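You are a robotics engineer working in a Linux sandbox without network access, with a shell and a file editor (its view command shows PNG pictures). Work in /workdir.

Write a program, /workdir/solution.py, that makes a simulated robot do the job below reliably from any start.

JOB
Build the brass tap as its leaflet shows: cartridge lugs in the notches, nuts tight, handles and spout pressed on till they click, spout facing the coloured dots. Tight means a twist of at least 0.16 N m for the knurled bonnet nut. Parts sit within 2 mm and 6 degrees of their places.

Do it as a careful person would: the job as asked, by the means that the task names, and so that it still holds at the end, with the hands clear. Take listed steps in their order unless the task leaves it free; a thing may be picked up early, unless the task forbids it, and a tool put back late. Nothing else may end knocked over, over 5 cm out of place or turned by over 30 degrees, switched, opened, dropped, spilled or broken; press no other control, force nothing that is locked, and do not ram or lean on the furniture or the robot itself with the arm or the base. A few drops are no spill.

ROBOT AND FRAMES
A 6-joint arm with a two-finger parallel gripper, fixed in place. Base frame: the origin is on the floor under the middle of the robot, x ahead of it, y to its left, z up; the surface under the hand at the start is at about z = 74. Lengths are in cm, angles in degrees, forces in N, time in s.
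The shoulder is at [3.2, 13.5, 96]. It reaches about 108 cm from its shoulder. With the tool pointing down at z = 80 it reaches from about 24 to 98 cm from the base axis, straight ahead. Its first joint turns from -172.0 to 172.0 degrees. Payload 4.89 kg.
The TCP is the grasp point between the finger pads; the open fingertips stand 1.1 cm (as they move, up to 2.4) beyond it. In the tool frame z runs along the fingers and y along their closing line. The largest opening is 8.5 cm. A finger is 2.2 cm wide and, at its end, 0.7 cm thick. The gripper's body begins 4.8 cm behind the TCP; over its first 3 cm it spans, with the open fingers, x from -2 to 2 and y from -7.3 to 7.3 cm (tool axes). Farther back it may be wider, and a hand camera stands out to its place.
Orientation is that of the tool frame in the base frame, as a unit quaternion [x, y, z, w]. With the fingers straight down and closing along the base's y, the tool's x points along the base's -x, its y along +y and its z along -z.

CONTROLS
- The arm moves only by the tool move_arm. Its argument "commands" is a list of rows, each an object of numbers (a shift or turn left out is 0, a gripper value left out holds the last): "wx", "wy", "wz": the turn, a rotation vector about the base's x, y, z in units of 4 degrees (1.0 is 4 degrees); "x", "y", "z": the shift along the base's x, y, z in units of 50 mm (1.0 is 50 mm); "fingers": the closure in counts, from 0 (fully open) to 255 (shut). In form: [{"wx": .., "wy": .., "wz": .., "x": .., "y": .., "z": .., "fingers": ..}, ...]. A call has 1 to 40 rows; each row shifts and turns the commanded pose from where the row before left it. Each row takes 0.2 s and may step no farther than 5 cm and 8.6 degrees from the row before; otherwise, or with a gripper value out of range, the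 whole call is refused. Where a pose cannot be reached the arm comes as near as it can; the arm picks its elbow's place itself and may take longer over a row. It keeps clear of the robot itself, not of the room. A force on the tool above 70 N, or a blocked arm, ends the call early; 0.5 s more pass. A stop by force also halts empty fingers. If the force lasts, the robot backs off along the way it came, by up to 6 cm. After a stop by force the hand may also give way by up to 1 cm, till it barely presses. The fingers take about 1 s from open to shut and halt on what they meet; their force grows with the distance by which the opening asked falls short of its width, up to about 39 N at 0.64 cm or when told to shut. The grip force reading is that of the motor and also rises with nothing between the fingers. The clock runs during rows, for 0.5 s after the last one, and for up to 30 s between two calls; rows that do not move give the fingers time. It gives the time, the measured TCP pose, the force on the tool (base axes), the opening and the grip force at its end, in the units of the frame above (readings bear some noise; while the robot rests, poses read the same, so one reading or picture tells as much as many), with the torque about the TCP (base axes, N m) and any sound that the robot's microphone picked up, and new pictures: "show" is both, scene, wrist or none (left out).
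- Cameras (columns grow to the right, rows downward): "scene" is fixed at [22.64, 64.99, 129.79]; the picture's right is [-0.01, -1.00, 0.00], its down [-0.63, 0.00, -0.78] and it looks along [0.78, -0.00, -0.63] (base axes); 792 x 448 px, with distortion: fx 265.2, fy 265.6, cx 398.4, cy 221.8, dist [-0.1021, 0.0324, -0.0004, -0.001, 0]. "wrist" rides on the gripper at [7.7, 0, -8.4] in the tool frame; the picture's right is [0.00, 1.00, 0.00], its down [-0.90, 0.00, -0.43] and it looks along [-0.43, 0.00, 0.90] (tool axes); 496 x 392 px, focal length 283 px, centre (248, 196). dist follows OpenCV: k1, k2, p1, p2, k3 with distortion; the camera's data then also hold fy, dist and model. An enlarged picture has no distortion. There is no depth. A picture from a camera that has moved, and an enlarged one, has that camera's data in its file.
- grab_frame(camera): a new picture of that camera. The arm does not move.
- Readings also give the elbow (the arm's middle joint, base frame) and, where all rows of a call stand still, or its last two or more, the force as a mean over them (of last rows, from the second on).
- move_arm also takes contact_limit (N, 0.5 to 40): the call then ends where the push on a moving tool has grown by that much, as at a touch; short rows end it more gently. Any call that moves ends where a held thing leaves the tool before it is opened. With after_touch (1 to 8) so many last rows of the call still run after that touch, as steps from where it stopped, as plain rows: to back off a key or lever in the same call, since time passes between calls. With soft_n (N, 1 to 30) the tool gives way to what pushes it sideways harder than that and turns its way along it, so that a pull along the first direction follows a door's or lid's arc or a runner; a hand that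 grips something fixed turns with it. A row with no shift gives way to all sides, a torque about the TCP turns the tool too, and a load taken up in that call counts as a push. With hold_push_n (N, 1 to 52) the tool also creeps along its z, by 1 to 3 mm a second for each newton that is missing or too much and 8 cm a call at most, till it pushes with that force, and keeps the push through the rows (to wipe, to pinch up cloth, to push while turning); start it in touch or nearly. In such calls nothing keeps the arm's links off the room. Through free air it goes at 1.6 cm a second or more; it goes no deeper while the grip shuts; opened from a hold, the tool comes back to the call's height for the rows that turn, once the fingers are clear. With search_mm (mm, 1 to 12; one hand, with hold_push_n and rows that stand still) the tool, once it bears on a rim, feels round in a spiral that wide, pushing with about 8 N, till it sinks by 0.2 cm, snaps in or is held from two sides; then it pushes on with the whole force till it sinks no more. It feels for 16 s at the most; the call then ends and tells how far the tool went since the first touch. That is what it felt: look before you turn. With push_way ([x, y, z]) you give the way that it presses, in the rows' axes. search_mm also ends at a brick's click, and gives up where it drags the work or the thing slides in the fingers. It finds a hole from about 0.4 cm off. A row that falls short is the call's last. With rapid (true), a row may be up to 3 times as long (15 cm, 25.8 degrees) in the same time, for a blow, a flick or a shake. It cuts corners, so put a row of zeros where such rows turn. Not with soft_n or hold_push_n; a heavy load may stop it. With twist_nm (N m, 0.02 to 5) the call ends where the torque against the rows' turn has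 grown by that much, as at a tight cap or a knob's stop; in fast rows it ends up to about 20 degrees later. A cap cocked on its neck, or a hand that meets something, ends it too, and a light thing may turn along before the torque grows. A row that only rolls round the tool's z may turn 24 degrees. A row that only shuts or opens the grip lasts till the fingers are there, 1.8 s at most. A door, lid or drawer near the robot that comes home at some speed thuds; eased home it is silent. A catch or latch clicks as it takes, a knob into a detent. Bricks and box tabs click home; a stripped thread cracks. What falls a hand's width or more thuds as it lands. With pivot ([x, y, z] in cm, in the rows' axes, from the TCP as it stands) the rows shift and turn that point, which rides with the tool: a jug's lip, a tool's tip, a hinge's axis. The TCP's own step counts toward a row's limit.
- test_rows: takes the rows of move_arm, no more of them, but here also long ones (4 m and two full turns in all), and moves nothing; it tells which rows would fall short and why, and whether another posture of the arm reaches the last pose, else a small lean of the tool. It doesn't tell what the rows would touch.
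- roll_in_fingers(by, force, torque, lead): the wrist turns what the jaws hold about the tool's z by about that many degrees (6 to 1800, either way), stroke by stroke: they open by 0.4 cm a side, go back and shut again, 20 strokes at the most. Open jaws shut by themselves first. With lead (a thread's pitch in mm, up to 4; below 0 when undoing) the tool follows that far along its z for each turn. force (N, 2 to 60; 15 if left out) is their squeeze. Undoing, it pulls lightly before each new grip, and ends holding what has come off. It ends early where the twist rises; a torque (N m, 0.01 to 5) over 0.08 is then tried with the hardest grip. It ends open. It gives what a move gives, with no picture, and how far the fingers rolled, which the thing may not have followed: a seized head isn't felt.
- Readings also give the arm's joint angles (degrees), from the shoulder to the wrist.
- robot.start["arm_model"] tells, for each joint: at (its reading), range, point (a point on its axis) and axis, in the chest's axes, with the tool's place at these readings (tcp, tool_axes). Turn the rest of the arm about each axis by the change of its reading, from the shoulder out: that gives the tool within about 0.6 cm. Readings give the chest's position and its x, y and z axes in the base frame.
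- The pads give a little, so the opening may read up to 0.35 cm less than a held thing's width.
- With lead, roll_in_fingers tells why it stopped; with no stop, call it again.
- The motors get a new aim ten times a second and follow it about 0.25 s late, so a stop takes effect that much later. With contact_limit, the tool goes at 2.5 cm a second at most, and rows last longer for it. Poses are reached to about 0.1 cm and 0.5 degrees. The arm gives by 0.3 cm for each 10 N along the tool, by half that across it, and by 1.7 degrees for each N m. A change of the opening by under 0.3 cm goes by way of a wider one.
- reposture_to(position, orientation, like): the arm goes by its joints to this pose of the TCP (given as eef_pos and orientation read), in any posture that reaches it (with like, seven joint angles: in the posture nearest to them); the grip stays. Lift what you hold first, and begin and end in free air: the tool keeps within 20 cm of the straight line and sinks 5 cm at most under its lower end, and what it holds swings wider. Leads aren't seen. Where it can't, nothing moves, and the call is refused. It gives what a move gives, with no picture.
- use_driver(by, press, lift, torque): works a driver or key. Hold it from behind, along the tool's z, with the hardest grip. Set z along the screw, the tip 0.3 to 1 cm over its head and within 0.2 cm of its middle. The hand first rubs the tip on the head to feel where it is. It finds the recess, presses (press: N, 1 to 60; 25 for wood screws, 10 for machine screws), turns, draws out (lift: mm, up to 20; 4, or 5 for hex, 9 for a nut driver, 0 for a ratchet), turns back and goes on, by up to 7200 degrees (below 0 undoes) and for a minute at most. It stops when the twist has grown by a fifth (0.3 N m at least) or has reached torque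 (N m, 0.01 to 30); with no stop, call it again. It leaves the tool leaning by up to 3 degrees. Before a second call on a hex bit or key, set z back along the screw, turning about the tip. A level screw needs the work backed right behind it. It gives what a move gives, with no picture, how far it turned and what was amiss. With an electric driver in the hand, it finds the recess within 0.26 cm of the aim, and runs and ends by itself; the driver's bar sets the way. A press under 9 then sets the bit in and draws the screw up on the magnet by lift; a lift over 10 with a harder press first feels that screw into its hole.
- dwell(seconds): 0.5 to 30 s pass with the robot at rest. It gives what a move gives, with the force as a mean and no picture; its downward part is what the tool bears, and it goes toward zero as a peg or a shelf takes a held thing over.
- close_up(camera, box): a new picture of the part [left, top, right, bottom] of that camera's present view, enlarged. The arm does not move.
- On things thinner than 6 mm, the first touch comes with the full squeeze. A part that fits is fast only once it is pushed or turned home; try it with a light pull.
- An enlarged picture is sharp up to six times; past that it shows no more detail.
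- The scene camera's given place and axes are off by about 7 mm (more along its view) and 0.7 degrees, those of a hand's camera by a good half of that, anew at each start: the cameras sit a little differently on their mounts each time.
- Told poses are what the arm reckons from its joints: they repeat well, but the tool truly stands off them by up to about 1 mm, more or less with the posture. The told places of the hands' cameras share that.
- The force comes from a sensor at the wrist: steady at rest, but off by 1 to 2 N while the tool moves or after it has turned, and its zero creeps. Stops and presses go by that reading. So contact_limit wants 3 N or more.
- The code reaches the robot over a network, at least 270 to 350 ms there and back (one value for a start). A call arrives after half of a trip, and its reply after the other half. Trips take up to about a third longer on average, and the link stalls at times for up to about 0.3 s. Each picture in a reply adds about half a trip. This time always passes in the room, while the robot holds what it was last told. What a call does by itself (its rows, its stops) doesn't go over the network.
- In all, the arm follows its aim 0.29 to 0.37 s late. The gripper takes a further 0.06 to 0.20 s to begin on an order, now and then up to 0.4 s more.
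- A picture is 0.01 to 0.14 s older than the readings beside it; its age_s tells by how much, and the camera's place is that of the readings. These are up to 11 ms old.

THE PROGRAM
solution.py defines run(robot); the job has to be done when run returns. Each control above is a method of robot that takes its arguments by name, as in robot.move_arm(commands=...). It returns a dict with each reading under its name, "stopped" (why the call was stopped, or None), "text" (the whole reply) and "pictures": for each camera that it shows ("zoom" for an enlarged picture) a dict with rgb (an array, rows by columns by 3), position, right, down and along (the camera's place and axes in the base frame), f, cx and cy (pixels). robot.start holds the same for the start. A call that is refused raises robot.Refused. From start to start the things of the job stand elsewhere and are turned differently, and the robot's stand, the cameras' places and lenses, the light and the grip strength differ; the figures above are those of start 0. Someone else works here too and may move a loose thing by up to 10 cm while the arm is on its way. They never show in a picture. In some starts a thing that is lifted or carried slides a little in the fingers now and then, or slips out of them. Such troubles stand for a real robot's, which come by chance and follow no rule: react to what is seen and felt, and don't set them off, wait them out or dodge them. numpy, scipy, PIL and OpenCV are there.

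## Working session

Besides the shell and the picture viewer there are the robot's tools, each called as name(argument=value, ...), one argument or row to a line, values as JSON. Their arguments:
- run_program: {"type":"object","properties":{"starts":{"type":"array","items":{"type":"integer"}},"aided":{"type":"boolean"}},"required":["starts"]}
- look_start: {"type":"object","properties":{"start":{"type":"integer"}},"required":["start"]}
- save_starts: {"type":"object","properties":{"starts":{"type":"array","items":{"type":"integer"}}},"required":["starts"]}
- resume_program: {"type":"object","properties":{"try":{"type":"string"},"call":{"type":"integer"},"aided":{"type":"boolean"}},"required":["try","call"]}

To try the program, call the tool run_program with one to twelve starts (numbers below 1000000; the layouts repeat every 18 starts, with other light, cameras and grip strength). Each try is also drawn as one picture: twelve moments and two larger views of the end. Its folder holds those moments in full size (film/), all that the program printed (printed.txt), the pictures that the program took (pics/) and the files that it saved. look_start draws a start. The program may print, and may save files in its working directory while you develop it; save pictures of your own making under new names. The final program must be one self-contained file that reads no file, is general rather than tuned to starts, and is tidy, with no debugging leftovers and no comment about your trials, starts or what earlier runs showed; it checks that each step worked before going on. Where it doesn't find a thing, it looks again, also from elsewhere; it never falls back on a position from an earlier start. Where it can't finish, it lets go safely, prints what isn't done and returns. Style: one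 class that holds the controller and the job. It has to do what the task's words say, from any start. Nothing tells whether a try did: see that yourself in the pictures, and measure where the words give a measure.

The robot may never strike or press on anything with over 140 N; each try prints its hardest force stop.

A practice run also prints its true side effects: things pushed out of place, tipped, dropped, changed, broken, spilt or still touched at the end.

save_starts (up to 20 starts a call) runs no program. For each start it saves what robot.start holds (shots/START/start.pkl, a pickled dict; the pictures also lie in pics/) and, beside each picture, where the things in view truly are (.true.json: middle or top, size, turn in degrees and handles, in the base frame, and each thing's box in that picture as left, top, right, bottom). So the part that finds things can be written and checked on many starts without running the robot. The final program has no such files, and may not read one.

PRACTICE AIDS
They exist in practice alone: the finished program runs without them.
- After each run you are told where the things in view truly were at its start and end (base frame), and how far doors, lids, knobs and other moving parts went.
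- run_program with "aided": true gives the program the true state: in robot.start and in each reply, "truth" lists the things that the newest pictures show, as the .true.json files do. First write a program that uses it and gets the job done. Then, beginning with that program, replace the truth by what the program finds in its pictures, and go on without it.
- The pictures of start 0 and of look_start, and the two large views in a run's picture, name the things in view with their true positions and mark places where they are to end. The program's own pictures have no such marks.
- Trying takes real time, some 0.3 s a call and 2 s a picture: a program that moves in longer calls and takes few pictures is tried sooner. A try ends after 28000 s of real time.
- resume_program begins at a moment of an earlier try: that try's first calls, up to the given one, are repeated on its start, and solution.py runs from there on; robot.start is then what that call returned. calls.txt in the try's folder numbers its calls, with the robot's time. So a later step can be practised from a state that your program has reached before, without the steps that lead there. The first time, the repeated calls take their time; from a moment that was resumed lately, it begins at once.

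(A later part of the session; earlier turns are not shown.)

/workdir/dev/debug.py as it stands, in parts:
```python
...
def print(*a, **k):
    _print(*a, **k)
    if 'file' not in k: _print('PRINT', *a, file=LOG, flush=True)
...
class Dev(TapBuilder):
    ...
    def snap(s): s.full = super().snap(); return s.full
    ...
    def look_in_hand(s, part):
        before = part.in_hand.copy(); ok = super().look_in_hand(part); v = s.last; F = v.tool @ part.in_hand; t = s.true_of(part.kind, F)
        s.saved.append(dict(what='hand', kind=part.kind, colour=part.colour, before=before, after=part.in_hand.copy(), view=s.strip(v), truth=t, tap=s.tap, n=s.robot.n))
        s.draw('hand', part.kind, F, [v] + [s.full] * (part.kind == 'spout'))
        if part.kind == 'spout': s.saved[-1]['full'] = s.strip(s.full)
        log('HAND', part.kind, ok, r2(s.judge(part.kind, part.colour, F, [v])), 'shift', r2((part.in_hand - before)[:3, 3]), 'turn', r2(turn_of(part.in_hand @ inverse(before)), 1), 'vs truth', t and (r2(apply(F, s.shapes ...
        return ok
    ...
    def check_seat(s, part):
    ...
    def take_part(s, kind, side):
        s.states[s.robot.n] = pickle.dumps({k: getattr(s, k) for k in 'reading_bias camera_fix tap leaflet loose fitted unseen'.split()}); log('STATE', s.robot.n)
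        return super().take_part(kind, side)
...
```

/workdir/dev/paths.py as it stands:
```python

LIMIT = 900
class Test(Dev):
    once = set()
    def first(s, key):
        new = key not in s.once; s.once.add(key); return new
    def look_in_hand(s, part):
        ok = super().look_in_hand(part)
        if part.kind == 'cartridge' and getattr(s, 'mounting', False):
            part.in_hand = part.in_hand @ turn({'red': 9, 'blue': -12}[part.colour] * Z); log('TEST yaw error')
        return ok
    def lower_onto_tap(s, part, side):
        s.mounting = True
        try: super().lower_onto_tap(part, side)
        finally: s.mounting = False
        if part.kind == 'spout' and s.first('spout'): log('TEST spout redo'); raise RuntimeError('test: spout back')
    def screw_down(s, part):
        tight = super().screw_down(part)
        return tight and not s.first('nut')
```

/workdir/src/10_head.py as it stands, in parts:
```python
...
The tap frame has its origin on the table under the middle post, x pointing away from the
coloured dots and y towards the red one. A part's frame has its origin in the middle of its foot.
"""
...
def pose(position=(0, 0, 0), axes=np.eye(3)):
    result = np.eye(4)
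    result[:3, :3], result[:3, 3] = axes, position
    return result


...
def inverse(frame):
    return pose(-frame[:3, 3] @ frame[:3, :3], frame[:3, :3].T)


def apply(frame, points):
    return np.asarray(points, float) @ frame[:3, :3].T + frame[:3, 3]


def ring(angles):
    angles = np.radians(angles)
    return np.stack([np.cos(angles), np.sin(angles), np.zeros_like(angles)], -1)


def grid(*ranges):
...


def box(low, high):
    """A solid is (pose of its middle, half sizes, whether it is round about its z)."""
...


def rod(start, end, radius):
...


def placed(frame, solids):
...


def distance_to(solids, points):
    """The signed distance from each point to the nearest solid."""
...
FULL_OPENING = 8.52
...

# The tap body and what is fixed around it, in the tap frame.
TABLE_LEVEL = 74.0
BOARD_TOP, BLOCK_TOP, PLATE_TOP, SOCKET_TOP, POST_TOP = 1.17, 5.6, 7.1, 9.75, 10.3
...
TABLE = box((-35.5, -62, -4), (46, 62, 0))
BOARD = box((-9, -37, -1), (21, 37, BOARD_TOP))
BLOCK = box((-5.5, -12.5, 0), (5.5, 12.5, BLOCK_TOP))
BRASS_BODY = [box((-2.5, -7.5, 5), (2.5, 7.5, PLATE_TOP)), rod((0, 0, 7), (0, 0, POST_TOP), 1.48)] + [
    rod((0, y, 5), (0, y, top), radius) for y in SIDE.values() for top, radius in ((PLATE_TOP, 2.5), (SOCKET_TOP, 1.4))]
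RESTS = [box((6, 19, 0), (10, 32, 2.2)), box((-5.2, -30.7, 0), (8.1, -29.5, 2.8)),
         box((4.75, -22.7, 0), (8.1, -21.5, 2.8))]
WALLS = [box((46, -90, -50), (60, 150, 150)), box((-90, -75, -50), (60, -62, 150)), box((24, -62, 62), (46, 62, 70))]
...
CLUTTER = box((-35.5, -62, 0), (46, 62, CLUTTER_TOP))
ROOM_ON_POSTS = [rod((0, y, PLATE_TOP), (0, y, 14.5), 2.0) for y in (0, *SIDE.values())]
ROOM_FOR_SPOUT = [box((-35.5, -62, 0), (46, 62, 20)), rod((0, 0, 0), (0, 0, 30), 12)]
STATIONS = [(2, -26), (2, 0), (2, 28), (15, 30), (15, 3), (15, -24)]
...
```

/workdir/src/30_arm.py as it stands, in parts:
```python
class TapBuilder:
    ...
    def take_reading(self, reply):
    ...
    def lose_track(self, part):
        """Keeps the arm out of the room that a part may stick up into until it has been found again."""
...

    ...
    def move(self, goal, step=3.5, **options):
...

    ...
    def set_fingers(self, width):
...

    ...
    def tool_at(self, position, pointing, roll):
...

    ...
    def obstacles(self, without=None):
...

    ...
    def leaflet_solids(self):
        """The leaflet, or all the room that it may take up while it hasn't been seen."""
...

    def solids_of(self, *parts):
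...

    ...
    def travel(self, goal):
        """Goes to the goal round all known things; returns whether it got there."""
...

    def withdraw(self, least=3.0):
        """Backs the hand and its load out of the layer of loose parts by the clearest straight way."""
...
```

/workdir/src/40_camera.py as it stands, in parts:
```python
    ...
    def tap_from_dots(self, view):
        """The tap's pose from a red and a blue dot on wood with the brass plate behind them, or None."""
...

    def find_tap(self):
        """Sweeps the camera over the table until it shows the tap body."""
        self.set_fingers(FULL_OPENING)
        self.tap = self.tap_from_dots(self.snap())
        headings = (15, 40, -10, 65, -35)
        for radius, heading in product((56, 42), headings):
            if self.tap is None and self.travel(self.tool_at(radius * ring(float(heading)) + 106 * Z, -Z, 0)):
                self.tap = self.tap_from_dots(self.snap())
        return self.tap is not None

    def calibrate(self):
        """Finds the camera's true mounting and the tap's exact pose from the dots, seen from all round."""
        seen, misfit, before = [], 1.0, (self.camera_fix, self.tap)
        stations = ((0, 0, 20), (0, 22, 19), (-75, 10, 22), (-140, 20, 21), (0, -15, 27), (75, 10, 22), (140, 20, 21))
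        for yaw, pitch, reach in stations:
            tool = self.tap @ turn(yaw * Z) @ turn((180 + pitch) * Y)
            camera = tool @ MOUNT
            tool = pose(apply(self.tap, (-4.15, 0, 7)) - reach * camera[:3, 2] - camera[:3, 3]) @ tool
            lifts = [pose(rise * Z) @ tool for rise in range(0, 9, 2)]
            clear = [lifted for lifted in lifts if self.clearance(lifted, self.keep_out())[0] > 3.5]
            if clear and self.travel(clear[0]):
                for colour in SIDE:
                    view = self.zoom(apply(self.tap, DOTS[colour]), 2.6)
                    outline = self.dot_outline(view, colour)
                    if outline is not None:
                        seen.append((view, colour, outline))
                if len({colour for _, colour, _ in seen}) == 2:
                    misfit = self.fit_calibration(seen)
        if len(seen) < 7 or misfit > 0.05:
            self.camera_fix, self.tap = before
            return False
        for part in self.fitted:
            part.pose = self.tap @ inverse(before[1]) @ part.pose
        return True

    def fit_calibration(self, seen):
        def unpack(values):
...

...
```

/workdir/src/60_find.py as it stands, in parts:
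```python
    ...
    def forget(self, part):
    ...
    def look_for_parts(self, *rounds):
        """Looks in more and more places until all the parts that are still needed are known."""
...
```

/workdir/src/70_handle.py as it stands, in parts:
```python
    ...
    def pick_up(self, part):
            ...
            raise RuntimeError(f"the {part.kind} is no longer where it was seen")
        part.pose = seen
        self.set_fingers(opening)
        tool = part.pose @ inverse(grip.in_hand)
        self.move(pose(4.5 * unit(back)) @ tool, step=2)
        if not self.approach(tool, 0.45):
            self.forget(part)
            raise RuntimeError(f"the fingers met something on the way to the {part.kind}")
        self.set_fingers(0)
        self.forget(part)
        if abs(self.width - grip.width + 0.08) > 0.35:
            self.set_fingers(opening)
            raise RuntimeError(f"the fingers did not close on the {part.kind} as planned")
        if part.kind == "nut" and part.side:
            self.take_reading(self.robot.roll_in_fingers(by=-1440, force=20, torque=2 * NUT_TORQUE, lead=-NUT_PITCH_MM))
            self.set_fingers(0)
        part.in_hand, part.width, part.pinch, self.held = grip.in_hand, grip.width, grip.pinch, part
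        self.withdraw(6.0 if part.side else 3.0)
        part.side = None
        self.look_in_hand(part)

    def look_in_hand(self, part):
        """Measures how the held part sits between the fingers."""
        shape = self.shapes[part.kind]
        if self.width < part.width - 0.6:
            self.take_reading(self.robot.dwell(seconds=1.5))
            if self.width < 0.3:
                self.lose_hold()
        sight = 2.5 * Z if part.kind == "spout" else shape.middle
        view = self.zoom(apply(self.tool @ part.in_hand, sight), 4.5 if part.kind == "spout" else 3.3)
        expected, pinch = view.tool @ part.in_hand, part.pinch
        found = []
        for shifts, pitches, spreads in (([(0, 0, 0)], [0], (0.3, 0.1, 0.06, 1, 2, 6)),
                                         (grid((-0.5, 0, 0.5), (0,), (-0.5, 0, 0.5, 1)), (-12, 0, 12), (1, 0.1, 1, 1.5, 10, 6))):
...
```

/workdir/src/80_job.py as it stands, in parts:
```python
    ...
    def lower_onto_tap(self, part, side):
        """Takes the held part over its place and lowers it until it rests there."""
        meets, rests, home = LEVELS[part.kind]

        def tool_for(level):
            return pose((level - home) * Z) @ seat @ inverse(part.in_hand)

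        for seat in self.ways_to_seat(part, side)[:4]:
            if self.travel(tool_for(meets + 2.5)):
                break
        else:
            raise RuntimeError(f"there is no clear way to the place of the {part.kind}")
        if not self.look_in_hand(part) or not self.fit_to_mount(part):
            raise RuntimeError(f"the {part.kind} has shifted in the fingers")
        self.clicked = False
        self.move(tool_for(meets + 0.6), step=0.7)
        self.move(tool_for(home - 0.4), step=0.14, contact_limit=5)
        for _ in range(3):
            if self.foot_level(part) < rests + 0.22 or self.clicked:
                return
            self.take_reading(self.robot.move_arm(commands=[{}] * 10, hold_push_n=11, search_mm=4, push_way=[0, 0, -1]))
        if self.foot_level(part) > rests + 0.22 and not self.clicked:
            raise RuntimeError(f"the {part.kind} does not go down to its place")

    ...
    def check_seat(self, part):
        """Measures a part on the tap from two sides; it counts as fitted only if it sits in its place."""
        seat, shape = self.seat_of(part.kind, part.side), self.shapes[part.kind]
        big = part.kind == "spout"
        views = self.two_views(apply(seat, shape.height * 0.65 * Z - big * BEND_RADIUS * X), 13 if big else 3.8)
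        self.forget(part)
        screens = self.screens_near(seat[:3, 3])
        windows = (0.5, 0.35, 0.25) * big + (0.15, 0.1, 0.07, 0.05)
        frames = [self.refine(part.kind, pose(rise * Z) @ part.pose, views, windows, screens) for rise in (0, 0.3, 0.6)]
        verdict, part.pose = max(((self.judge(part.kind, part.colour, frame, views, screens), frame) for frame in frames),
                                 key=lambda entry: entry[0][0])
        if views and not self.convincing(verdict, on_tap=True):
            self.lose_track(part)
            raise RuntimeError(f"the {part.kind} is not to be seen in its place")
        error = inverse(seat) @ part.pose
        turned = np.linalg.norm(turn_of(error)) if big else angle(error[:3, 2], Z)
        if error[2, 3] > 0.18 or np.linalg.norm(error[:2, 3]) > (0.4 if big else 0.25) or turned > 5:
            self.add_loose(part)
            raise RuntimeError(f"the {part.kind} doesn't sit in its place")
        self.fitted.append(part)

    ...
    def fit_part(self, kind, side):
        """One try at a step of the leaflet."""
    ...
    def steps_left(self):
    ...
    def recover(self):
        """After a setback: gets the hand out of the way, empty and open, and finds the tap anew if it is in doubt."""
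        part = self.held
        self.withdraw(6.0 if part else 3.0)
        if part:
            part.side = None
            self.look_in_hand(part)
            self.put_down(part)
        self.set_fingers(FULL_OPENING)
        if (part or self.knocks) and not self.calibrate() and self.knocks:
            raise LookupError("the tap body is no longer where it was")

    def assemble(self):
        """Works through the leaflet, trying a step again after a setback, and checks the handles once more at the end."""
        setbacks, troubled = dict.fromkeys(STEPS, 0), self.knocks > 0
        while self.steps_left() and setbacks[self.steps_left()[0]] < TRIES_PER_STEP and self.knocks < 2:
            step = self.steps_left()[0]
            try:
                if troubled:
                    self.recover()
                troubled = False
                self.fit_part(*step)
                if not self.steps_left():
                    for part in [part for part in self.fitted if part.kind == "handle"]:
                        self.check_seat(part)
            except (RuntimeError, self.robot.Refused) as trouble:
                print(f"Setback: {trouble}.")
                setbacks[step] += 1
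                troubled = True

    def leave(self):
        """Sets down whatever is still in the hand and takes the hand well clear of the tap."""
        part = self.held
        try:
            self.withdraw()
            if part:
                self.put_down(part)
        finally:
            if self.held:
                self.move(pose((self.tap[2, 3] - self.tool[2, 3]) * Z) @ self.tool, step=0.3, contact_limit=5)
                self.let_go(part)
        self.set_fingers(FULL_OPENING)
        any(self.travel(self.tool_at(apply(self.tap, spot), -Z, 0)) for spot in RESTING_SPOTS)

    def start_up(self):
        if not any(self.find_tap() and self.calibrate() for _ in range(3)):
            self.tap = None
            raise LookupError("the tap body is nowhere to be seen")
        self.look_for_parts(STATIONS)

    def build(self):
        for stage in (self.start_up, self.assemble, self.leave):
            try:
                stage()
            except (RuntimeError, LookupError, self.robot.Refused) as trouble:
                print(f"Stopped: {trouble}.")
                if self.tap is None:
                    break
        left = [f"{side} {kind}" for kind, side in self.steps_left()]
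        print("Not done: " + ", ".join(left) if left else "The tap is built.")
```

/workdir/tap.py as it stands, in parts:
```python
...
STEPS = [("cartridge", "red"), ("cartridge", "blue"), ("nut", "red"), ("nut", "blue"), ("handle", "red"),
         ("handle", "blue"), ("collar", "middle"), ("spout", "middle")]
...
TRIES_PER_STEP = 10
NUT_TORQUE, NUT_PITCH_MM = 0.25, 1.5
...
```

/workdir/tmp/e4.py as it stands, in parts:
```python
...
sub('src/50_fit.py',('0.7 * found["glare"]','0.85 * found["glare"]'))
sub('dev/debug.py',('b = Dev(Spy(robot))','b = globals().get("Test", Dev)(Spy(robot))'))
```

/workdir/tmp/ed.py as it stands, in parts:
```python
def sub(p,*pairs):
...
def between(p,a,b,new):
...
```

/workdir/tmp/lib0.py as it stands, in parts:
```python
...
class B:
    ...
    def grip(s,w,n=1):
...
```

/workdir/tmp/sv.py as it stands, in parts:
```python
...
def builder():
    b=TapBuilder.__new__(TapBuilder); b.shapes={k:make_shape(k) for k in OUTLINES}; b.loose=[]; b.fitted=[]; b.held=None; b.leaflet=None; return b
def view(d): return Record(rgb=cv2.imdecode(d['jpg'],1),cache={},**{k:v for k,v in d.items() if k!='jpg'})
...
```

```bash
cd /workdir && python3 tmp/sum.py 025 | cut -c1-700; grep -h -A6 "TEST yaw" runs/025_start6/log.txt | cut -c1-190 | grep -v "^--"; grep -h -A2 "^DROP_LUGS" runs/025*/log.txt | cut -c1-230; grep -h "^SEAT cart" runs/025*/log.txt; grep -n -B8 -A22 "nut isn't fast" runs/025_start6/log.txt | cut -c1-250
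```

```text
025_start17 520 calls; seat worst 0.12 cm 0.2 deg edge 0.83: sur id? |cartr tw |cartb s tw tw |nutr <the nut isn't fast.> |nutr F18@163 <the nut left the fingers.> |nutr loo <the nut is no longer where it was seen.> |nutr sur put s s s <the nut does not go down to its place.> put |nutr s s s <the nut does not go down to its place.> put |nutr s s s <the nut does not go down to its place.> put |nutr s s s <the nut does not go down to its place.> put |nutr THUD@446 <the nut left the fingers.> |nutr sur id? id? id? id? s s s F19@507 <the nut isn't fast.> |nutr <the nut is no longer where it was seen.> <Not done: red nut, blue nut, red handle, blue handle, middle collar, middle spout>
025_start6 900 calls; seat worst 0.07 cm 0.7 deg edge 0.86: sur |cartr tw |cartb s tw tw |nutr <the nut isn't fast.> |nutr F22@151 <the nut left the fingers.> |nutr loo loo sur id? id? id? id? id? id? sur id? id? id? id? id? id? id? id? id? sur id? id? sur id? id? id? id? id? id? id? loo s s s <the nut does not go down to its place.> put |nutr sur id? id? id? sur id? id? id? sur id? id? id? id? sur id? id? loo s s s <the nut does not go down to its place.> put |nutr sur id? id? sur id? id? sur id? id? F26@890 id?
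TEST yaw error
  82 move_arm t171 {} 3 [61.87, 19.05, 89.62] F [-1.3, -0.1, 0.4] T [0.0, -0.16, 0.01] w 1.51 
  83 move_arm t177 {'contact_limit': 5} 27 [61.87, 19.06, 86.74] F [0.3, 0.0, 0.0] T [0.01, 0.03, -0.01] w 1.51 ['stopped in row 23: the force on the tool changed by as much as was ask']
LEVEL 7.48 off [-0.03, 7.54]
DROP_LUGS cartridge
  84 move_arm t180 {'hold_push_n': 5, 'twist_nm': 0.1} 10 [61.9, 19.03, 86.39] F [-0.7, -0.8, 4.1] T [0.04, 0.09, -0.04] w 1.48 
LEVEL 7.13 off [-0.01, 7.52]
TEST yaw error
  105 move_arm t218 {} 3 [62.0, 4.01, 89.56] F [-1.2, -0.3, -1.4] T [0.04, -0.19, 0.01] w 1.48 
  106 move_arm t221 {'contact_limit': 5} 26 [61.94, 4.03, 88.67] F [-1.3, 0.5, -1.1] T [0.03, -0.01, -0.02] w 1.48 ['stopped in row 10: the force on the tool changed by as much as was ask']
  107 move_arm t230 {'hold_push_n': 11, 'search_mm': 4, 'push_way': [0, 0, -1]} 10 [61.82, 3.93, 86.69] F [1.0, 1.0, 0.2] T [0.01, 0.06, -0.02] w 1.48 ['the tool went since the first touch: 
LEVEL 7.41 off [-0.06, -7.56]
DROP_LUGS cartridge
  108 move_arm t232 {'hold_push_n': 5, 'twist_nm': 0.1} 10 [61.82, 3.92, 86.68] F [-0.8, 0.8, 4.9] T [-0.05, 0.05, -0.04] w 1.48 
DROP_LUGS cartridge
  96 move_arm t204 {'hold_push_n': 5, 'twist_nm': 0.1} 10 [37.35, 50.19, 86.38] F [-0.7, -0.2, 5.1] T [-0.1, 0.0, -0.02] w 1.47 
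LEVEL 7.11 off [-0.01, 7.52]
--
DROP_LUGS cartridge
  120 move_arm t260 {'hold_push_n': 5, 'twist_nm': 0.1} 10 [47.96, 39.47, 86.71] F [-0.8, 0.0, 5.5] T [-0.05, 0.04, -0.02] w 1.47 
  121 move_arm t267 {'hold_push_n': 5, 'twist_nm': 0.1} 30 [48.0, 39.5, 86.37] F [-0.3, -0.4, 0.1] T [0.12, 0.01, 0.03] w 1.47 ['stopped in row 29: the torque grew by the amount asked; the commanded ']
--
DROP_LUGS cartridge
  84 move_arm t180 {'hold_push_n': 5, 'twist_nm': 0.1} 10 [61.9, 19.03, 86.39] F [-0.7, -0.8, 4.1] T [0.04, 0.09, -0.04] w 1.48 
LEVEL 7.13 off [-0.01, 7.52]
--
DROP_LUGS cartridge
  108 move_arm t232 {'hold_push_n': 5, 'twist_nm': 0.1} 10 [61.82, 3.92, 86.68] F [-0.8, 0.8, 4.9] T [-0.05, 0.05, -0.04] w 1.48 
  109 move_arm t239 {'hold_push_n': 5, 'twist_nm': 0.1} 30 [61.84, 3.93, 86.33] F [0.3, 0.0, 0.6] T [-0.01, 0.05, 0.06] w 1.48 ['stopped in row 29: the torque grew by the amount asked; the commanded ']
SEAT cartridge [-0.01, 0.02, 0.01] tilt 0.2 yaw -170.1 2 [28.37, 0.93, 0.78] (135.0, 0, 81.1)
SEAT cartridge [-0.05, 0.09, 0.07] tilt 0.2 yaw -16.3 2 [22.64, 0.83, 0.62] (132.0, 0, 81.1)
SEAT cartridge [-0.01, -0.01, 0.03] tilt 0.7 yaw -170.3 2 [26.7, 0.91, 0.71] (-88.0, 0, 81.1)
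SEAT cartridge [-0.04, 0.05, 0.02] tilt 0.2 yaw 164.2 2 [24.1, 0.86, 0.69] (-93.0, 0, 81.1)
183-SCREW_DOWN nut
184-  132 move_arm t288 {} 1 [61.98, 18.91, 85.66] F [0.3, 0.2, -0.4] T [-0.03, 0.04, -0.02] w 4.61 
185-  133 move_arm t290 {} 1 [61.96, 19.07, 86.28] F [0.3, 0.7, -0.2] T [-0.08, 0.02, -0.01] w 4.61 
186-  134 move_arm t291 {} 1 [62.05, 18.97, 85.64] F [0.2, 0.5, 0.9] T [-0.06, 0.03, 0.01] w 4.61 
187-  135 roll_in_fingers t360 {'by': 1440, 'force': 20, 'torque': 0.25, 'lead': 1.5} 0 [61.92, 18.99, 85.34] F [1.3, 1.2, 1.2] T [-0.19, 0.18, -0.01] w 5.2 ['fingers rolled: 1050.0']
188-  136 roll_in_fingers t384 {'by': 1440, 'force': 20, 'torque': 0.25, 'lead': 1.5} 0 [61.93, 19.0, 85.35] F [0.4, 0.0, -0.3] T [0.01, 0.04, 0.0] w 5.2 ['fingers rolled: 18.0', 'stopped: the twist at the wrist rose to the torque asked for']
189-  137 move_arm t386 {} 3 [61.93, 18.99, 87.84] F [0.9, 0.4, 0.2] T [-0.05, 0.12, -0.01] w 5.2 
190-  138 move_arm t387 {} 2 [61.93, 18.99, 91.3] F [0.4, 0.5, 0.2] T [-0.07, 0.05, -0.02] w 5.2 
191:PRINT Setback: the nut isn't fast.
192-RECOVER
193-  139 move_arm t389 {} 3 [61.91, 19.01, 93.82] F [0.5, 0.5, -0.4] T [-0.08, 0.05, -0.02] w 5.2 
194-  140 move_arm t390 {} 1 [61.91, 19.0, 94.3] F [0.4, 0.6, -0.8] T [-0.09, 0.03, -0.01] w 5.2 
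195-  141 move_arm t392 {} 1 [61.91, 19.01, 94.3] F [0.1, 0.5, -0.2] T [-0.06, 0.01, -0.01] w 8.52 
196-FIT_PART nut red
197-STATE 141
198-PICK_UP nut
199-  142 move_arm t395 {} 2 [62.03, 18.94, 91.09] F [0.3, 0.7, 0.6] T [-0.1, 0.03, -0.01] w 8.52 
200-  143 move_arm t396 {} 1 [62.02, 18.95, 91.09] F [0.2, 0.9, 0.6] T [-0.14, 0.02, -0.01] w 6.53 
201-  144 close_up [154, 127, 339, 273]
202-  145 move_arm t398 {} 1 [62.02, 18.95, 91.1] F [0.4, 0.8, 0.4] T [-0.12, 0.04, -0.01] w 5.59 
203-  146 move_arm t400 {} 1 [61.98, 19.03, 89.71] F [0.7, 0.6, 0.6] T [-0.07, 0.1, -0.02] w 5.59 
204-  147 move_arm t403 {'contact_limit': 6} 11 [62.02, 18.97, 85.05] F [-0.2, -0.3, -0.5] T [0.02, -0.03, 0.03] w 5.59 
205-  148 move_arm t405 {} 1 [62.03, 18.98, 85.07] F [0.3, -0.8, -0.4] T [0.14, -0.08, 0.02] w 3.55 
206-  149 roll_in_fingers t476 {'by': -1440, 'force': 20, 'torque': 0.5, 'lead': -1.5} 0 [61.88, 18.99, 85.52] F [-1.2, -1.6, -2.2] T [0.28, -0.17, 0.02] w 5.32 ['fingers rolled: -880.0']
207-  150 move_arm t478 {} 1 [61.88, 18.99, 85.53] F [-1.3, -1.5, -2.4] T [0.23, -0.2, 0.03] w 3.49 
208-  151 move_arm t479 {} 3 [61.78, 18.85, 87.12] F [-0.6, -4.6, -22.3] T [0.63, -0.33, -0.01] w 3.49 
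209-  152 move_arm t481 {} 2 [61.85, 19.76, 92.23] F [-0.2, 7.0, -11.5] T [0.57, -0.37, -0.01] w 2.48 ['stopped in row 2: the held thing left the tool; the commanded pose is ']
210-  153 move_arm t484 {} 1 [61.83, 19.8, 92.28] F [-0.6, -1.7, -1.9] T [0.3, -0.09, 0.02] w 4.61 
211-PRINT Setback: the nut left the fingers.
212-RECOVER
213-  154 move_arm t485 {} 3 [61.84, 19.45, 95.06] F [-1.2, -0.5, -2.7] T [0.14, -0.19, 0.01] w 4.61 
```

View /workdir/runs/025_start6/film.png

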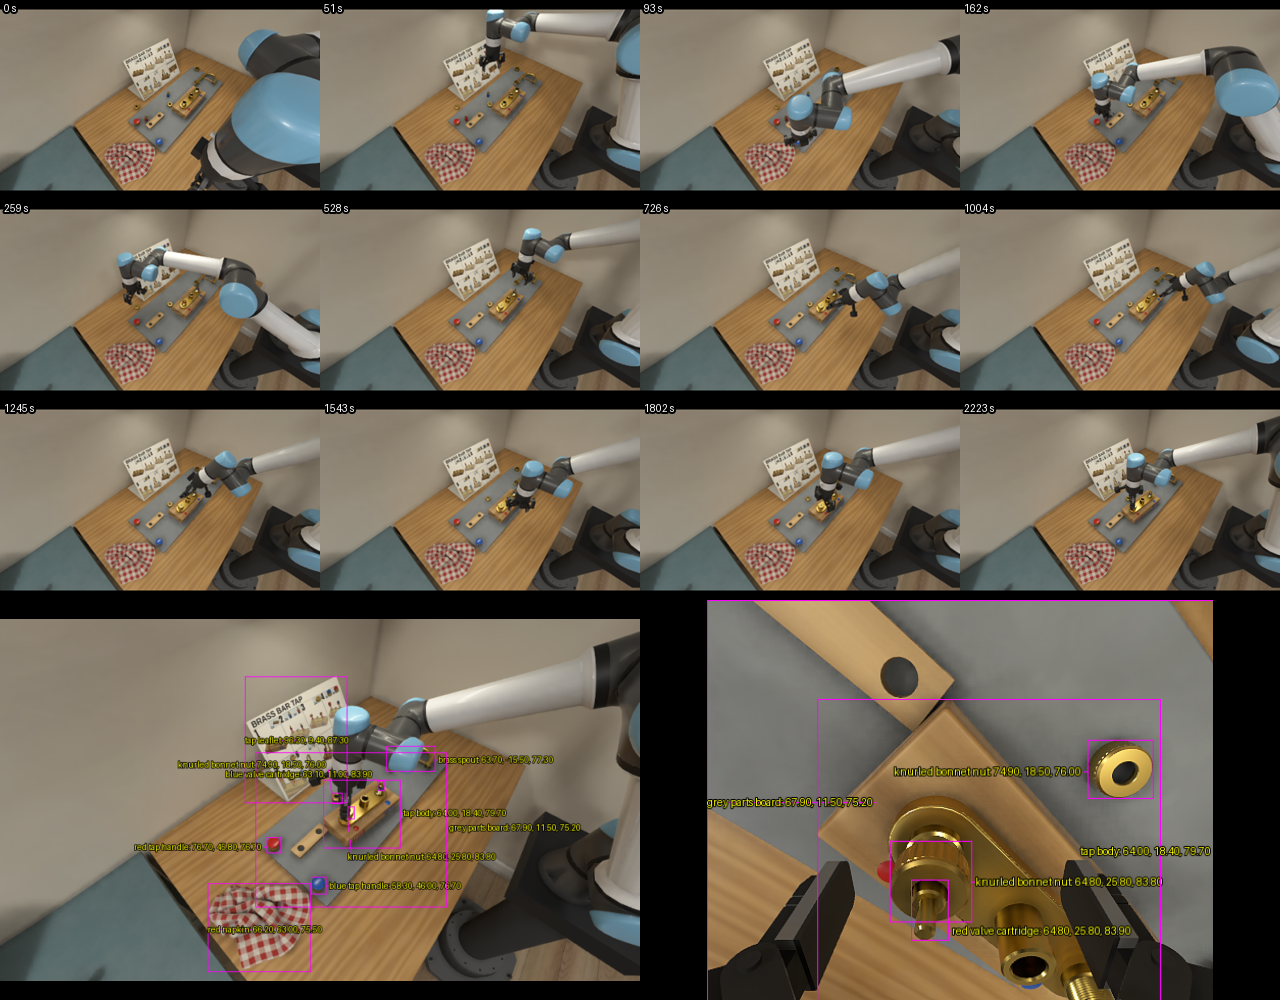

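```bash
cd /workdir && grep -n -B16 -A3 "  446 move" runs/025_start17/log.txt | cut -c1-220; grep -h -B3 -A1 "heard: pop" runs/023*/log.txt | cut -c1-200; grep -n "self.tap\b" src/*.py | cut -c1-170
```

```text
571-FIT_PART nut red
572-STATE 434
573-PICK_UP nut
574-  435 move_arm t1127 {} 18 [27.15, 59.04, 91.37] F [-0.4, -1.0, -0.9] T [0.16, -0.06, 0.0] w 8.5 
575-  436 move_arm t1128 {} 3 [27.0, 58.95, 84.03] F [0.0, -0.4, -0.9] T [0.08, 0.0, 0.01] w 8.5 
576-  437 move_arm t1130 {} 1 [26.99, 58.95, 84.01] F [-0.1, -0.8, -0.6] T [0.14, -0.01, 0.0] w 6.51 
577-  438 close_up [163, 125, 341, 265]
578-  439 move_arm t1132 {} 1 [26.99, 58.95, 84.01] F [-0.3, -0.7, -0.4] T [0.12, -0.04, 0.01] w 5.6 
579-  440 move_arm t1133 {} 1 [27.06, 59.0, 82.24] F [-0.3, -0.2, -0.4] T [0.05, -0.05, 0.01] w 5.6 
580-  441 move_arm t1136 {'contact_limit': 6} 10 [27.05, 59.04, 77.78] F [0.0, -0.2, -0.3] T [0.04, -0.01, 0.0] w 5.6 
581-  442 move_arm t1139 {} 1 [27.05, 59.04, 77.79] F [-0.4, -0.2, 0.1] T [0.07, -0.06, 0.0] w 3.6 
582-  443 move_arm t1140 {} 3 [27.06, 59.06, 80.23] F [-0.3, -0.6, -1.8] T [0.09, -0.04, -0.01] w 3.6 
583-  444 move_arm t1142 {} 2 [27.05, 59.05, 84.91] F [-0.3, -0.1, -1.7] T [0.02, -0.05, 0.0] w 3.6 
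584-  445 close_up [157, 177, 351, 330]
585-HAND nut True [25.36, 0.85, 0.74] shift [-0.0, 0.01, 0.04] turn [0.2, 0.3, -0.0] vs truth ([-0.02, 0.15, -0.01], 0, -55.0, 143.7)
586-LOWER_ONTO_TAP nut red
587:  446 move_arm t1145 {} 2 [27.05, 59.06, 91.8] F [-0.2, -0.2, -1.4] T [0.03, -0.03, -0.02] w 0.0 ['heard: thud', 'stopped in row 2: the held thing left the tool; the commanded pose is ']
588-  447 move_arm t1147 {} 1 [27.05, 59.06, 91.79] F [-0.2, 0.2, -1.4] T [-0.02, -0.04, -0.01] w 4.65 
589-PRINT Setback: the nut left the fingers.
590-RECOVER
  298 move_arm t769 {} 1 [71.99, 17.59, 96.02] F [1.0, -9.2, 2.3] T [0.48, 0.05, 0.14] w 3.88 
  299 move_arm t772 {'contact_limit': 6} 10 [71.95, 20.74, 92.88] F [0.2, 0.9, 0.5] T [-0.14, 0.02, 0.02] w 3.88 
  300 move_arm t774 {} 1 [71.94, 20.73, 92.9] F [-1.0, 0.7, 0.3] T [-0.11, 0.06, 0.05] w 1.88 
  301 move_arm t775 {} 3 [71.96, 20.78, 95.48] F [-0.9, 0.4, -2.0] T [-0.07, -0.14, -0.09] w 1.88 ['heard: pop']
  302 move_arm t777 {} 2 [71.91, 20.73, 98.83] F [-0.6, 0.4, -2.6] T [-0.02, -0.14, -0.07] w 1.88 
--
  272 move_arm t709 {} 1 [61.98, 15.59, 95.82] F [0.5, 0.2, 0.1] T [-0.03, 0.05, -0.06] w 3.87 
  273 move_arm t712 {'contact_limit': 6} 10 [61.95, 12.43, 92.71] F [-0.3, -0.6, -0.1] T [0.06, -0.02, 0.02] w 3.92 
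  274 move_arm t714 {} 1 [61.93, 12.41, 92.71] F [-3.1, -0.2, 0.2] T [0.06, -0.01, 0.09] w 1.89 
  275 move_arm t716 {} 3 [61.92, 12.36, 95.16] F [-0.8, -1.3, -2.4] T [0.2, -0.04, 0.01] w 1.89 ['heard: pop']
  276 move_arm t718 {} 2 [61.95, 12.49, 98.72] F [-0.2, -1.2, -2.2] T [0.14, -0.11, 0.01] w 1.89 
src/30_arm.py:10:        self.tap = None
src/30_arm.py:46:        elif distance_to(placed(self.tap, ROOM_ON_POSTS), part.pose[:3, 3]) < 4:
src/30_arm.py:141:        if self.tap is None:
src/30_arm.py:143:        solids = placed(self.tap, [TABLE, BOARD, BLOCK] + BRASS_BODY + RESTS + WALLS) + self.leaflet_solids()
src/30_arm.py:148:        return self.obstacles() + ([] if self.tap is None else placed(self.tap, sum(self.unseen.values(), [CLUTTER])))
src/30_arm.py:152:        frame, half = (self.tap @ pose(22 * X), 40) if self.leaflet is None else (self.leaflet, LEAFLET_WIDTH / 2 + 0.5)
src/30_arm.py:217:            if distance_to(placed(self.tap, ROOM_ON_POSTS), skin).min() < 0:
src/30_arm.py:219:        rise = max(least, self.tap[2, 3] + CLUTTER_TOP + 1 - lowest)
src/40_camera.py:101:        spot = apply(self.tap, DOTS[colour])
src/40_camera.py:141:        self.tap = self.tap_from_dots(self.snap())
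src/40_camera.py:144:            if self.tap is None and self.travel(self.tool_at(radius * ring(float(heading)) + 106 * Z, -Z, 0)):
src/40_camera.py:145:                self.tap = self.tap_from_dots(self.snap())
src/40_camera.py:146:        return self.tap is not None
src/40_camera.py:150:        seen, misfit, before = [], 1.0, (self.camera_fix, self.tap)
src/40_camera.py:153:            tool = self.tap @ turn(yaw * Z) @ turn((180 + pitch) * Y)
src/40_camera.py:155:            tool = pose(apply(self.tap, (-4.15, 0, 7)) - reach * camera[:3, 2] - camera[:3, 3]) @ tool
src/40_camera.py:160:                    view = self.zoom(apply(self.tap, DOTS[colour]), 2.6)
src/40_camera.py:167:            self.camera_fix, self.tap = before
src/40_camera.py:170:            part.pose = self.tap @ inverse(before[1]) @ part.pose
src/40_camera.py:186:        start = np.r_[self.camera_fix[:3, 3], turn_of(self.camera_fix), self.tap[:3, 3], turn_of(self.tap)[2], DOT_RADIUS]
src/40_camera.py:188:        self.camera_fix, self.tap = unpack(result.x)
src/50_fit.py:158:            total = -20 * np.maximum(self.tap[2, 3] - 0.2 - lowest, 0)
src/50_fit.py:211:        fixed = placed(self.tap, [BOARD, BLOCK] + RESTS + BRASS_BODY) + self.solids_of(*self.fitted)
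src/60_find.py:10:        frames = np.array([self.tap @ pose((x, y, 0)) @ turn(yaw * Z) for x, y, yaw in
src/60_find.py:35:        body = placed(self.tap, BRASS_BODY + [rod(dot - 0.1 * Z, dot, DOT_RADIUS) for dot in DOTS.values()])
src/60_find.py:38:        level = self.tap[2, 3] + 2
src/60_find.py:56:                 if self.go_and_see(apply(self.tap, (x, y, BOARD_TOP)), (33, 36, 40), slant=14, rows=(130,))]
src/60_find.py:59:        ground = apply(self.tap, grid(np.arange(-30, 44, 0.4), np.arange(-58, 58, 0.4), (2.4,)))
src/60_find.py:80:                around = spot * (1, 1, 0) + grid(*[np.arange(-3, 3.1, 0.25) * size] * 2, self.tap[2, 3] + np.arange(1, 12, 0.5))
src/60_find.py:110:        for level in self.tap[2, 3] + np.array([0, BOARD_TOP]):
src/60_find.py:157:        for spot in apply(self.tap, [(-4, 0, 24)] if kind == "spout" else spots):
src/70_handle.py:66:        backs = backs * np.maximum(6.0, (self.tap[2, 3] + CLUTTER_TOP + 0.6 - lowest) / backs[:, 2])[:, None]
src/70_handle.py:165:        spots = apply(self.tap, grid(range(-5, 18, 2), range(-33, 34, 2), (BOARD_TOP,)))
src/80_job.py:5:        return self.tap @ pose((0, SIDE.get(side, 0), LEVELS[kind][2])) @ turn((kind == "cartridge") * 90 * Z)
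src/80_job.py:8:        return (self.tool @ part.in_hand)[2, 3] - self.tap[2, 3]
src/80_job.py:114:            self.look_for_parts([apply(inverse(self.tap), self.tool[:3, 3])[:2]])
src/80_job.py:174:                self.move(pose((self.tap[2, 3] - self.tool[2, 3]) * Z) @ self.tool, step=0.3, contact_limit=5)
src/80_job.py:177:        any(self.travel(self.tool_at(apply(self.tap, spot), -Z, 0)) for spot in RESTING_SPOTS)
src/80_job.py:181:            self.tap = None
src/80_job.py:191:                if self.tap is None:
```

```bash
cd /workdir && cat > tmp/e5.py <<'EOF'
from ed import *
sub('src/10_head.py',
('''coloured dots and y towards the red one. A part's frame has its origin in the middle of its foot.''',
'''coloured dots and y towards the red one; the bench frame is where the tap frame first was.
A part's frame has its origin in the middle of its foot.'''),
('# The tap body and what is fixed around it, in the tap frame.','# The tap body in the tap frame, and what is fixed around it in the bench frame.'),
('ROOM_FOR_SPOUT = [box((-35.5, -62, 0), (46, 62, 20)), rod((0, 0, 0), (0, 0, 30), 12)]','ROOM_FOR_SPOUT = [box((-60, -70, 0), (60, 70, 20)), rod((0, 0, 0), (0, 0, 30), 12)]'))
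sub('src/30_arm.py',
('''        self.tap = None
''','''        self.tap = None
        self.bench = None
'''),
('''        elif distance_to(placed(self.tap, ROOM_ON_POSTS), part.pose[:3, 3]) < 4:
            self.unseen[part.kind] = ROOM_ON_POSTS
''','''        elif self.gap_to_posts(part.pose[:3, 3]) < 4:
            self.unseen[part.kind] = ROOM_ON_POSTS

    def gap_to_posts(self, points):
        return distance_to(placed(self.tap, ROOM_ON_POSTS), points).min()
'''),
('''        solids = placed(self.tap, [TABLE, BOARD, BLOCK] + BRASS_BODY + RESTS + WALLS) + self.leaflet_solids()
        return solids + self.solids_of(*[part for part in self.loose + self.fitted if part is not without])
''','''        parts = [part for part in self.loose + self.fitted if part is not without]
        return (placed(self.bench, [TABLE, BOARD] + RESTS + WALLS) + self.leaflet_solids()
                + placed(self.tap, [BLOCK] + BRASS_BODY) + self.solids_of(*parts))
'''),
('''        return self.obstacles() + ([] if self.tap is None else placed(self.tap, sum(self.unseen.values(), [CLUTTER])))
''','''        if self.tap is None:
            return self.obstacles()
        return self.obstacles() + placed(self.bench, [CLUTTER]) + placed(self.tap, sum(self.unseen.values(), []))
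'''),
('(self.tap @ pose(22 * X), 40)','(self.bench @ pose(22 * X), 40)'),
('if distance_to(placed(self.tap, ROOM_ON_POSTS), skin).min() < 0:','if self.gap_to_posts(skin) < 0:'))
between('src/40_camera.py','    def find_tap(','    def calibrate(','''    def place_tap(self, frame):
        """Takes a new pose for the tap body; the parts on it go along."""
        for part in self.fitted + self.loose:
            if part.side:
                part.pose = frame @ inverse(self.tap) @ part.pose
        self.tap = frame
        if self.bench is None:
            self.bench = frame

    def find_tap(self):
        """Sweeps the camera over the table until it shows the tap body."""
        self.set_fingers(FULL_OPENING)
        found = self.tap_from_dots(self.snap()) if self.tap is None else None
        heading = 15 if self.tap is None else np.degrees(np.arctan2(self.tap[1, 3], self.tap[0, 3]))
        for radius, aside in product((56, 42), (0, 25, -25, 50, -50)):
            if found is None and self.travel(self.tool_at(radius * ring(float(heading + aside)) + 109 * Z, -Z, 0)):
                found = self.tap_from_dots(self.snap())
        if found is not None:
            self.place_tap(found)
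        return found is not None

    def locate_tap(self):
        if not any(self.find_tap() and self.calibrate() for _ in range(3)):
            raise LookupError("the tap body is nowhere to be seen")

''')
sub('src/40_camera.py',
('''        if len(seen) < 7 or misfit > 0.05:
            self.camera_fix, self.tap = before
            return False
        for part in self.fitted:
            part.pose = self.tap @ inverse(before[1]) @ part.pose
        return True
''','''        if len(seen) < 7 or misfit > 0.05:
            self.camera_fix = before[0]
            self.place_tap(before[1])
            return False
        return True
'''),
('''        self.camera_fix, self.tap = unpack(result.x)
''','''        self.camera_fix, tap = unpack(result.x)
        self.place_tap(tap)
'''))
sub('src/50_fit.py',
('fixed = placed(self.tap, [BOARD, BLOCK] + RESTS + BRASS_BODY) + self.solids_of(*self.fitted)',
 'fixed = placed(self.bench, [BOARD] + RESTS) + placed(self.tap, [BLOCK] + BRASS_BODY) + self.solids_of(*self.fitted)'))
sub('src/60_find.py',
('np.array([self.tap @ pose((x, y, 0))','np.array([self.bench @ pose((x, y, 0))'),
('apply(self.tap, (x, y, BOARD_TOP))','apply(self.bench, (x, y, BOARD_TOP))'),
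('ground = apply(self.tap,','ground = apply(self.bench,'))
sub('src/70_handle.py',
('spots = apply(self.tap, grid(','spots = apply(self.bench, grid('),
('''        self.set_fingers(0)
        self.forget(part)
        if abs(self.width - grip.width + 0.08) > 0.35:
            self.set_fingers(opening)
            raise RuntimeError(f"the fingers did not close on the {part.kind} as planned")
        if part.kind == "nut" and part.side:
            self.take_reading(self.robot.roll_in_fingers(by=-1440, force=20, torque=2 * NUT_TORQUE, lead=-NUT_PITCH_MM))
            self.set_fingers(0)
        part.in_hand, part.width, part.pinch, self.held = grip.in_hand, grip.width, grip.pinch, part
        self.withdraw(6.0 if part.side else 3.0)
        part.side = None
        self.look_in_hand(part)
''','''        self.set_fingers(0)
        if abs(self.width - grip.width + 0.08) > 0.35:
            self.lose_track(part, fallen=False)
            self.set_fingers(opening)
            raise RuntimeError(f"the fingers did not close on the {part.kind} as planned")
        on_post = self.gap_to_posts(part.pose[:3, 3]) < 0
        if on_post and not self.pull_off(part):
            self.set_fingers(opening)
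            raise RuntimeError(f"the {part.kind} doesn't come off its post")
        self.forget(part)
        part.in_hand, part.width, part.pinch, part.side, self.held = grip.in_hand, grip.width, grip.pinch, None, part
        self.withdraw(6.0 if on_post else 3.0)
        self.look_in_hand(part)

    def pull_off(self, part):
        """Pulls the gripped part too lightly to lift the tap, undoing it if it is a nut; returns whether it came."""
        for _ in range(4):
            if self.move(pose(1.2 * Z) @ self.tool, step=0.1, contact_limit=8 if part.kind == "nut" else 14):
                return True
            if part.kind != "nut":
                break
            self.take_reading(self.robot.roll_in_fingers(by=-720, force=20, torque=2 * NUT_TORQUE, lead=-NUT_PITCH_MM))
            self.set_fingers(0)
        return False
'''.replace('self.lose_track(part, fallen=False)','self.forget(part)')))
sub('src/80_job.py',
('''        self.move(tool_for(home - 0.4), step=0.14, contact_limit=5)
''','''        if self.move(tool_for(home - 0.5), step=0.14, contact_limit=5) and not self.clicked:
            raise RuntimeError(f"the {part.kind} meets nothing where its place should be")
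'''),
('apply(inverse(self.tap), self.tool[:3, 3])[:2]','apply(inverse(self.bench), self.tool[:3, 3])[:2]'),
('apply(self.tap, spot), -Z, 0)) for spot in RESTING','apply(self.bench, spot), -Z, 0)) for spot in RESTING'),
('''empty and open, and finds the tap anew if it is in doubt."""''','''empty and open, and makes sure where the tap is."""'''),
('''        self.set_fingers(FULL_OPENING)
        if (part or self.knocks) and not self.calibrate() and self.knocks:
            raise LookupError("the tap body is no longer where it was")
''','''        self.locate_tap()
'''),
('''        if not any(self.find_tap() and self.calibrate() for _ in range(3)):
            self.tap = None
            raise LookupError("the tap body is nowhere to be seen")
        self.look_for_parts(STATIONS)
''','''        self.locate_tap()
        self.bench = self.tap
        self.look_for_parts(STATIONS)
'''))
between('src/80_job.py','    def assemble(','    def leave(','''    def assemble(self):
        """Works through the leaflet, trying a step again after a setback, and checks the handles once more at the end."""
        setbacks, troubled, started = dict.fromkeys(STEPS, 0), False, False
        while self.steps_left() and setbacks[self.steps_left()[0]] < TRIES_PER_STEP and self.knocks < 2:
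            step = self.steps_left()[0]
            try:
                if not started:
                    self.start_up()
                elif troubled:
                    self.recover()
                troubled, started = False, True
                self.fit_part(*step)
                if not self.steps_left():
                    for part in [part for part in self.fitted if part.kind == "handle"]:
                        self.check_seat(part)
            except (RuntimeError, self.robot.Refused) as trouble:
                print(f"Setback: {trouble}.")
                setbacks[step] += 1
                troubled = True

''')
sub('src/80_job.py',
('''        for stage in (self.start_up, self.assemble, self.leave):
            try:
                stage()
            except (RuntimeError, LookupError, self.robot.Refused) as trouble:
                print(f"Stopped: {trouble}.")
                if self.tap is None:
                    break
''','''        for stage in (self.assemble, self.leave):
            try:
                stage()
            except (RuntimeError, LookupError, self.robot.Refused) as trouble:
                print(f"Stopped: {trouble}.")
            if self.tap is None:
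                break
'''))
sub('dev/debug.py',("camera_fix tap leaflet","camera_fix tap bench leaflet"))
sub('tmp/sv.py',('b.leaflet=None;','b.leaflet=None; b.unseen={};'))
EOF
cd tmp && python3 e5.py && cd .. && python3 - <<'EOF'
s=open('/workdir/dev/paths.py').read()
s=s.replace("if part.kind == 'cartridge' and getattr","if False and getattr")
open('/workdir/dev/paths.py','w').write(s)
EOF
./build.sh dev/debug.py dev/paths.py; sed -n '/def way_to_stand/,/def put_down/p' src/70_handle.py | grep -n "solids\[2:\]"
```

```text
13:        room = distance_to(solids[2:], spots + Z)
21:            gaps = np.minimum(gaps, distance_to(solids[2:], skins).min(1))
```

run_program(
  starts=[6,17],
  aided=true,
)

```text
start 6: the program ran to its end; ended at 1180 s after 400 calls; force stops 0; side effects: none; picture: runs/026_start6/film.png
truly, at the start (base frame, cm): red valve cartridge middle [74.2, 40.4, 78.0], turned -88.0 degrees; blue valve cartridge middle [76.7, 16.4, 78.0], turned -83.0 degrees; spout collar middle [77.4, -24.0, 76.2], turned 41.0 degrees; knurled bonnet nut middle [70.7, 21.7, 76.0], turned 4.0 degrees; red tap handle middle [76.7, 45.8, 76.7], turned 36.0 degrees; knurled bonnet nut middle [86.7, 37.5, 74.8], turned -135.0 degrees; blue tap handle middle [58.3, 46.0, 76.7], turned 93.0 degrees; brass spout middle [63.7, -15.5, 77.3], turned 99.0 degrees
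truly, at the end (base frame, cm): spout collar middle [61.9, 11.5, 82.1], turned 9.0 degrees; knurled bonnet nut middle [61.9, 4.0, 83.4], turned -17.0 degrees; red tap handle middle [61.9, 19.0, 86.0], turned 21.0 degrees; knurled bonnet nut middle [61.9, 19.0, 83.4], turned 17.0 degrees; blue tap handle middle [61.9, 4.0, 86.0], turned 63.0 degrees; brass spout middle [57.2, 11.5, 92.3], turned -90.0 degrees; tap body middle [61.9, 11.5, 79.7], turned -90.0 degrees
Setback: the nut isn't fast.
Setback: test: spout back.
The tap is built.

start 17: the program ran to its end; ended at 1856 s after 834 calls; force stops 0; side effects: none; picture: runs/026_start17/film.png
truly, at the start (base frame, cm): red valve cartridge middle [36.3, 83.2, 76.8], turned -123.0 degrees; blue valve cartridge middle [44.2, 65.8, 78.0], turned -76.0 degrees; spout collar middle [70.6, 40.4, 76.2], turned -144.0 degrees; knurled bonnet nut middle [58.7, 48.9, 76.0], turned 134.0 degrees; red tap handle middle [55.3, 56.6, 76.7], turned 31.0 degrees; knurled bonnet nut middle [30.4, 86.3, 75.4], turned -178.0 degrees; blue tap handle middle [23.8, 75.6, 76.7], turned 136.0 degrees; brass spout middle [63.0, 27.0, 77.3], turned 146.0 degrees; tap body middle [42.7, 44.8, 79.7], turned -45.0 degrees
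truly, at the end (base frame, cm): spout collar middle [42.7, 44.9, 82.1], turned -174.0 degrees; knurled bonnet nut middle [37.4, 50.1, 83.4], turned -112.0 degrees; red tap handle middle [37.4, 50.2, 86.0], turned 28.0 degrees; knurled bonnet nut middle [48.0, 39.5, 83.4], turned 148.0 degrees; blue tap handle middle [48.0, 39.6, 86.0], turned 61.0 degrees; brass spout middle [63.0, 27.0, 77.3], turned 141.0 degrees; tap body middle [42.7, 44.8, 79.7], turned -45.0 degrees
Setback: the nut isn't fast.
Setback: the spout is no longer where it was seen.
Setback: the spout is no longer where it was seen.
Setback: the spout is no longer where it was seen.
Setback: the spout is no longer where it was seen.
Setback: the spout is no longer where it was seen.
Setback: the spout is no longer where it was seen.
Setback: the spout is no longer where it was seen.
Setback: the spout is no longer where it was seen.
Setback: the spout is no longer where it was seen.
Setback: the spout is no longer where it was seen.
Not done: middle spout
```

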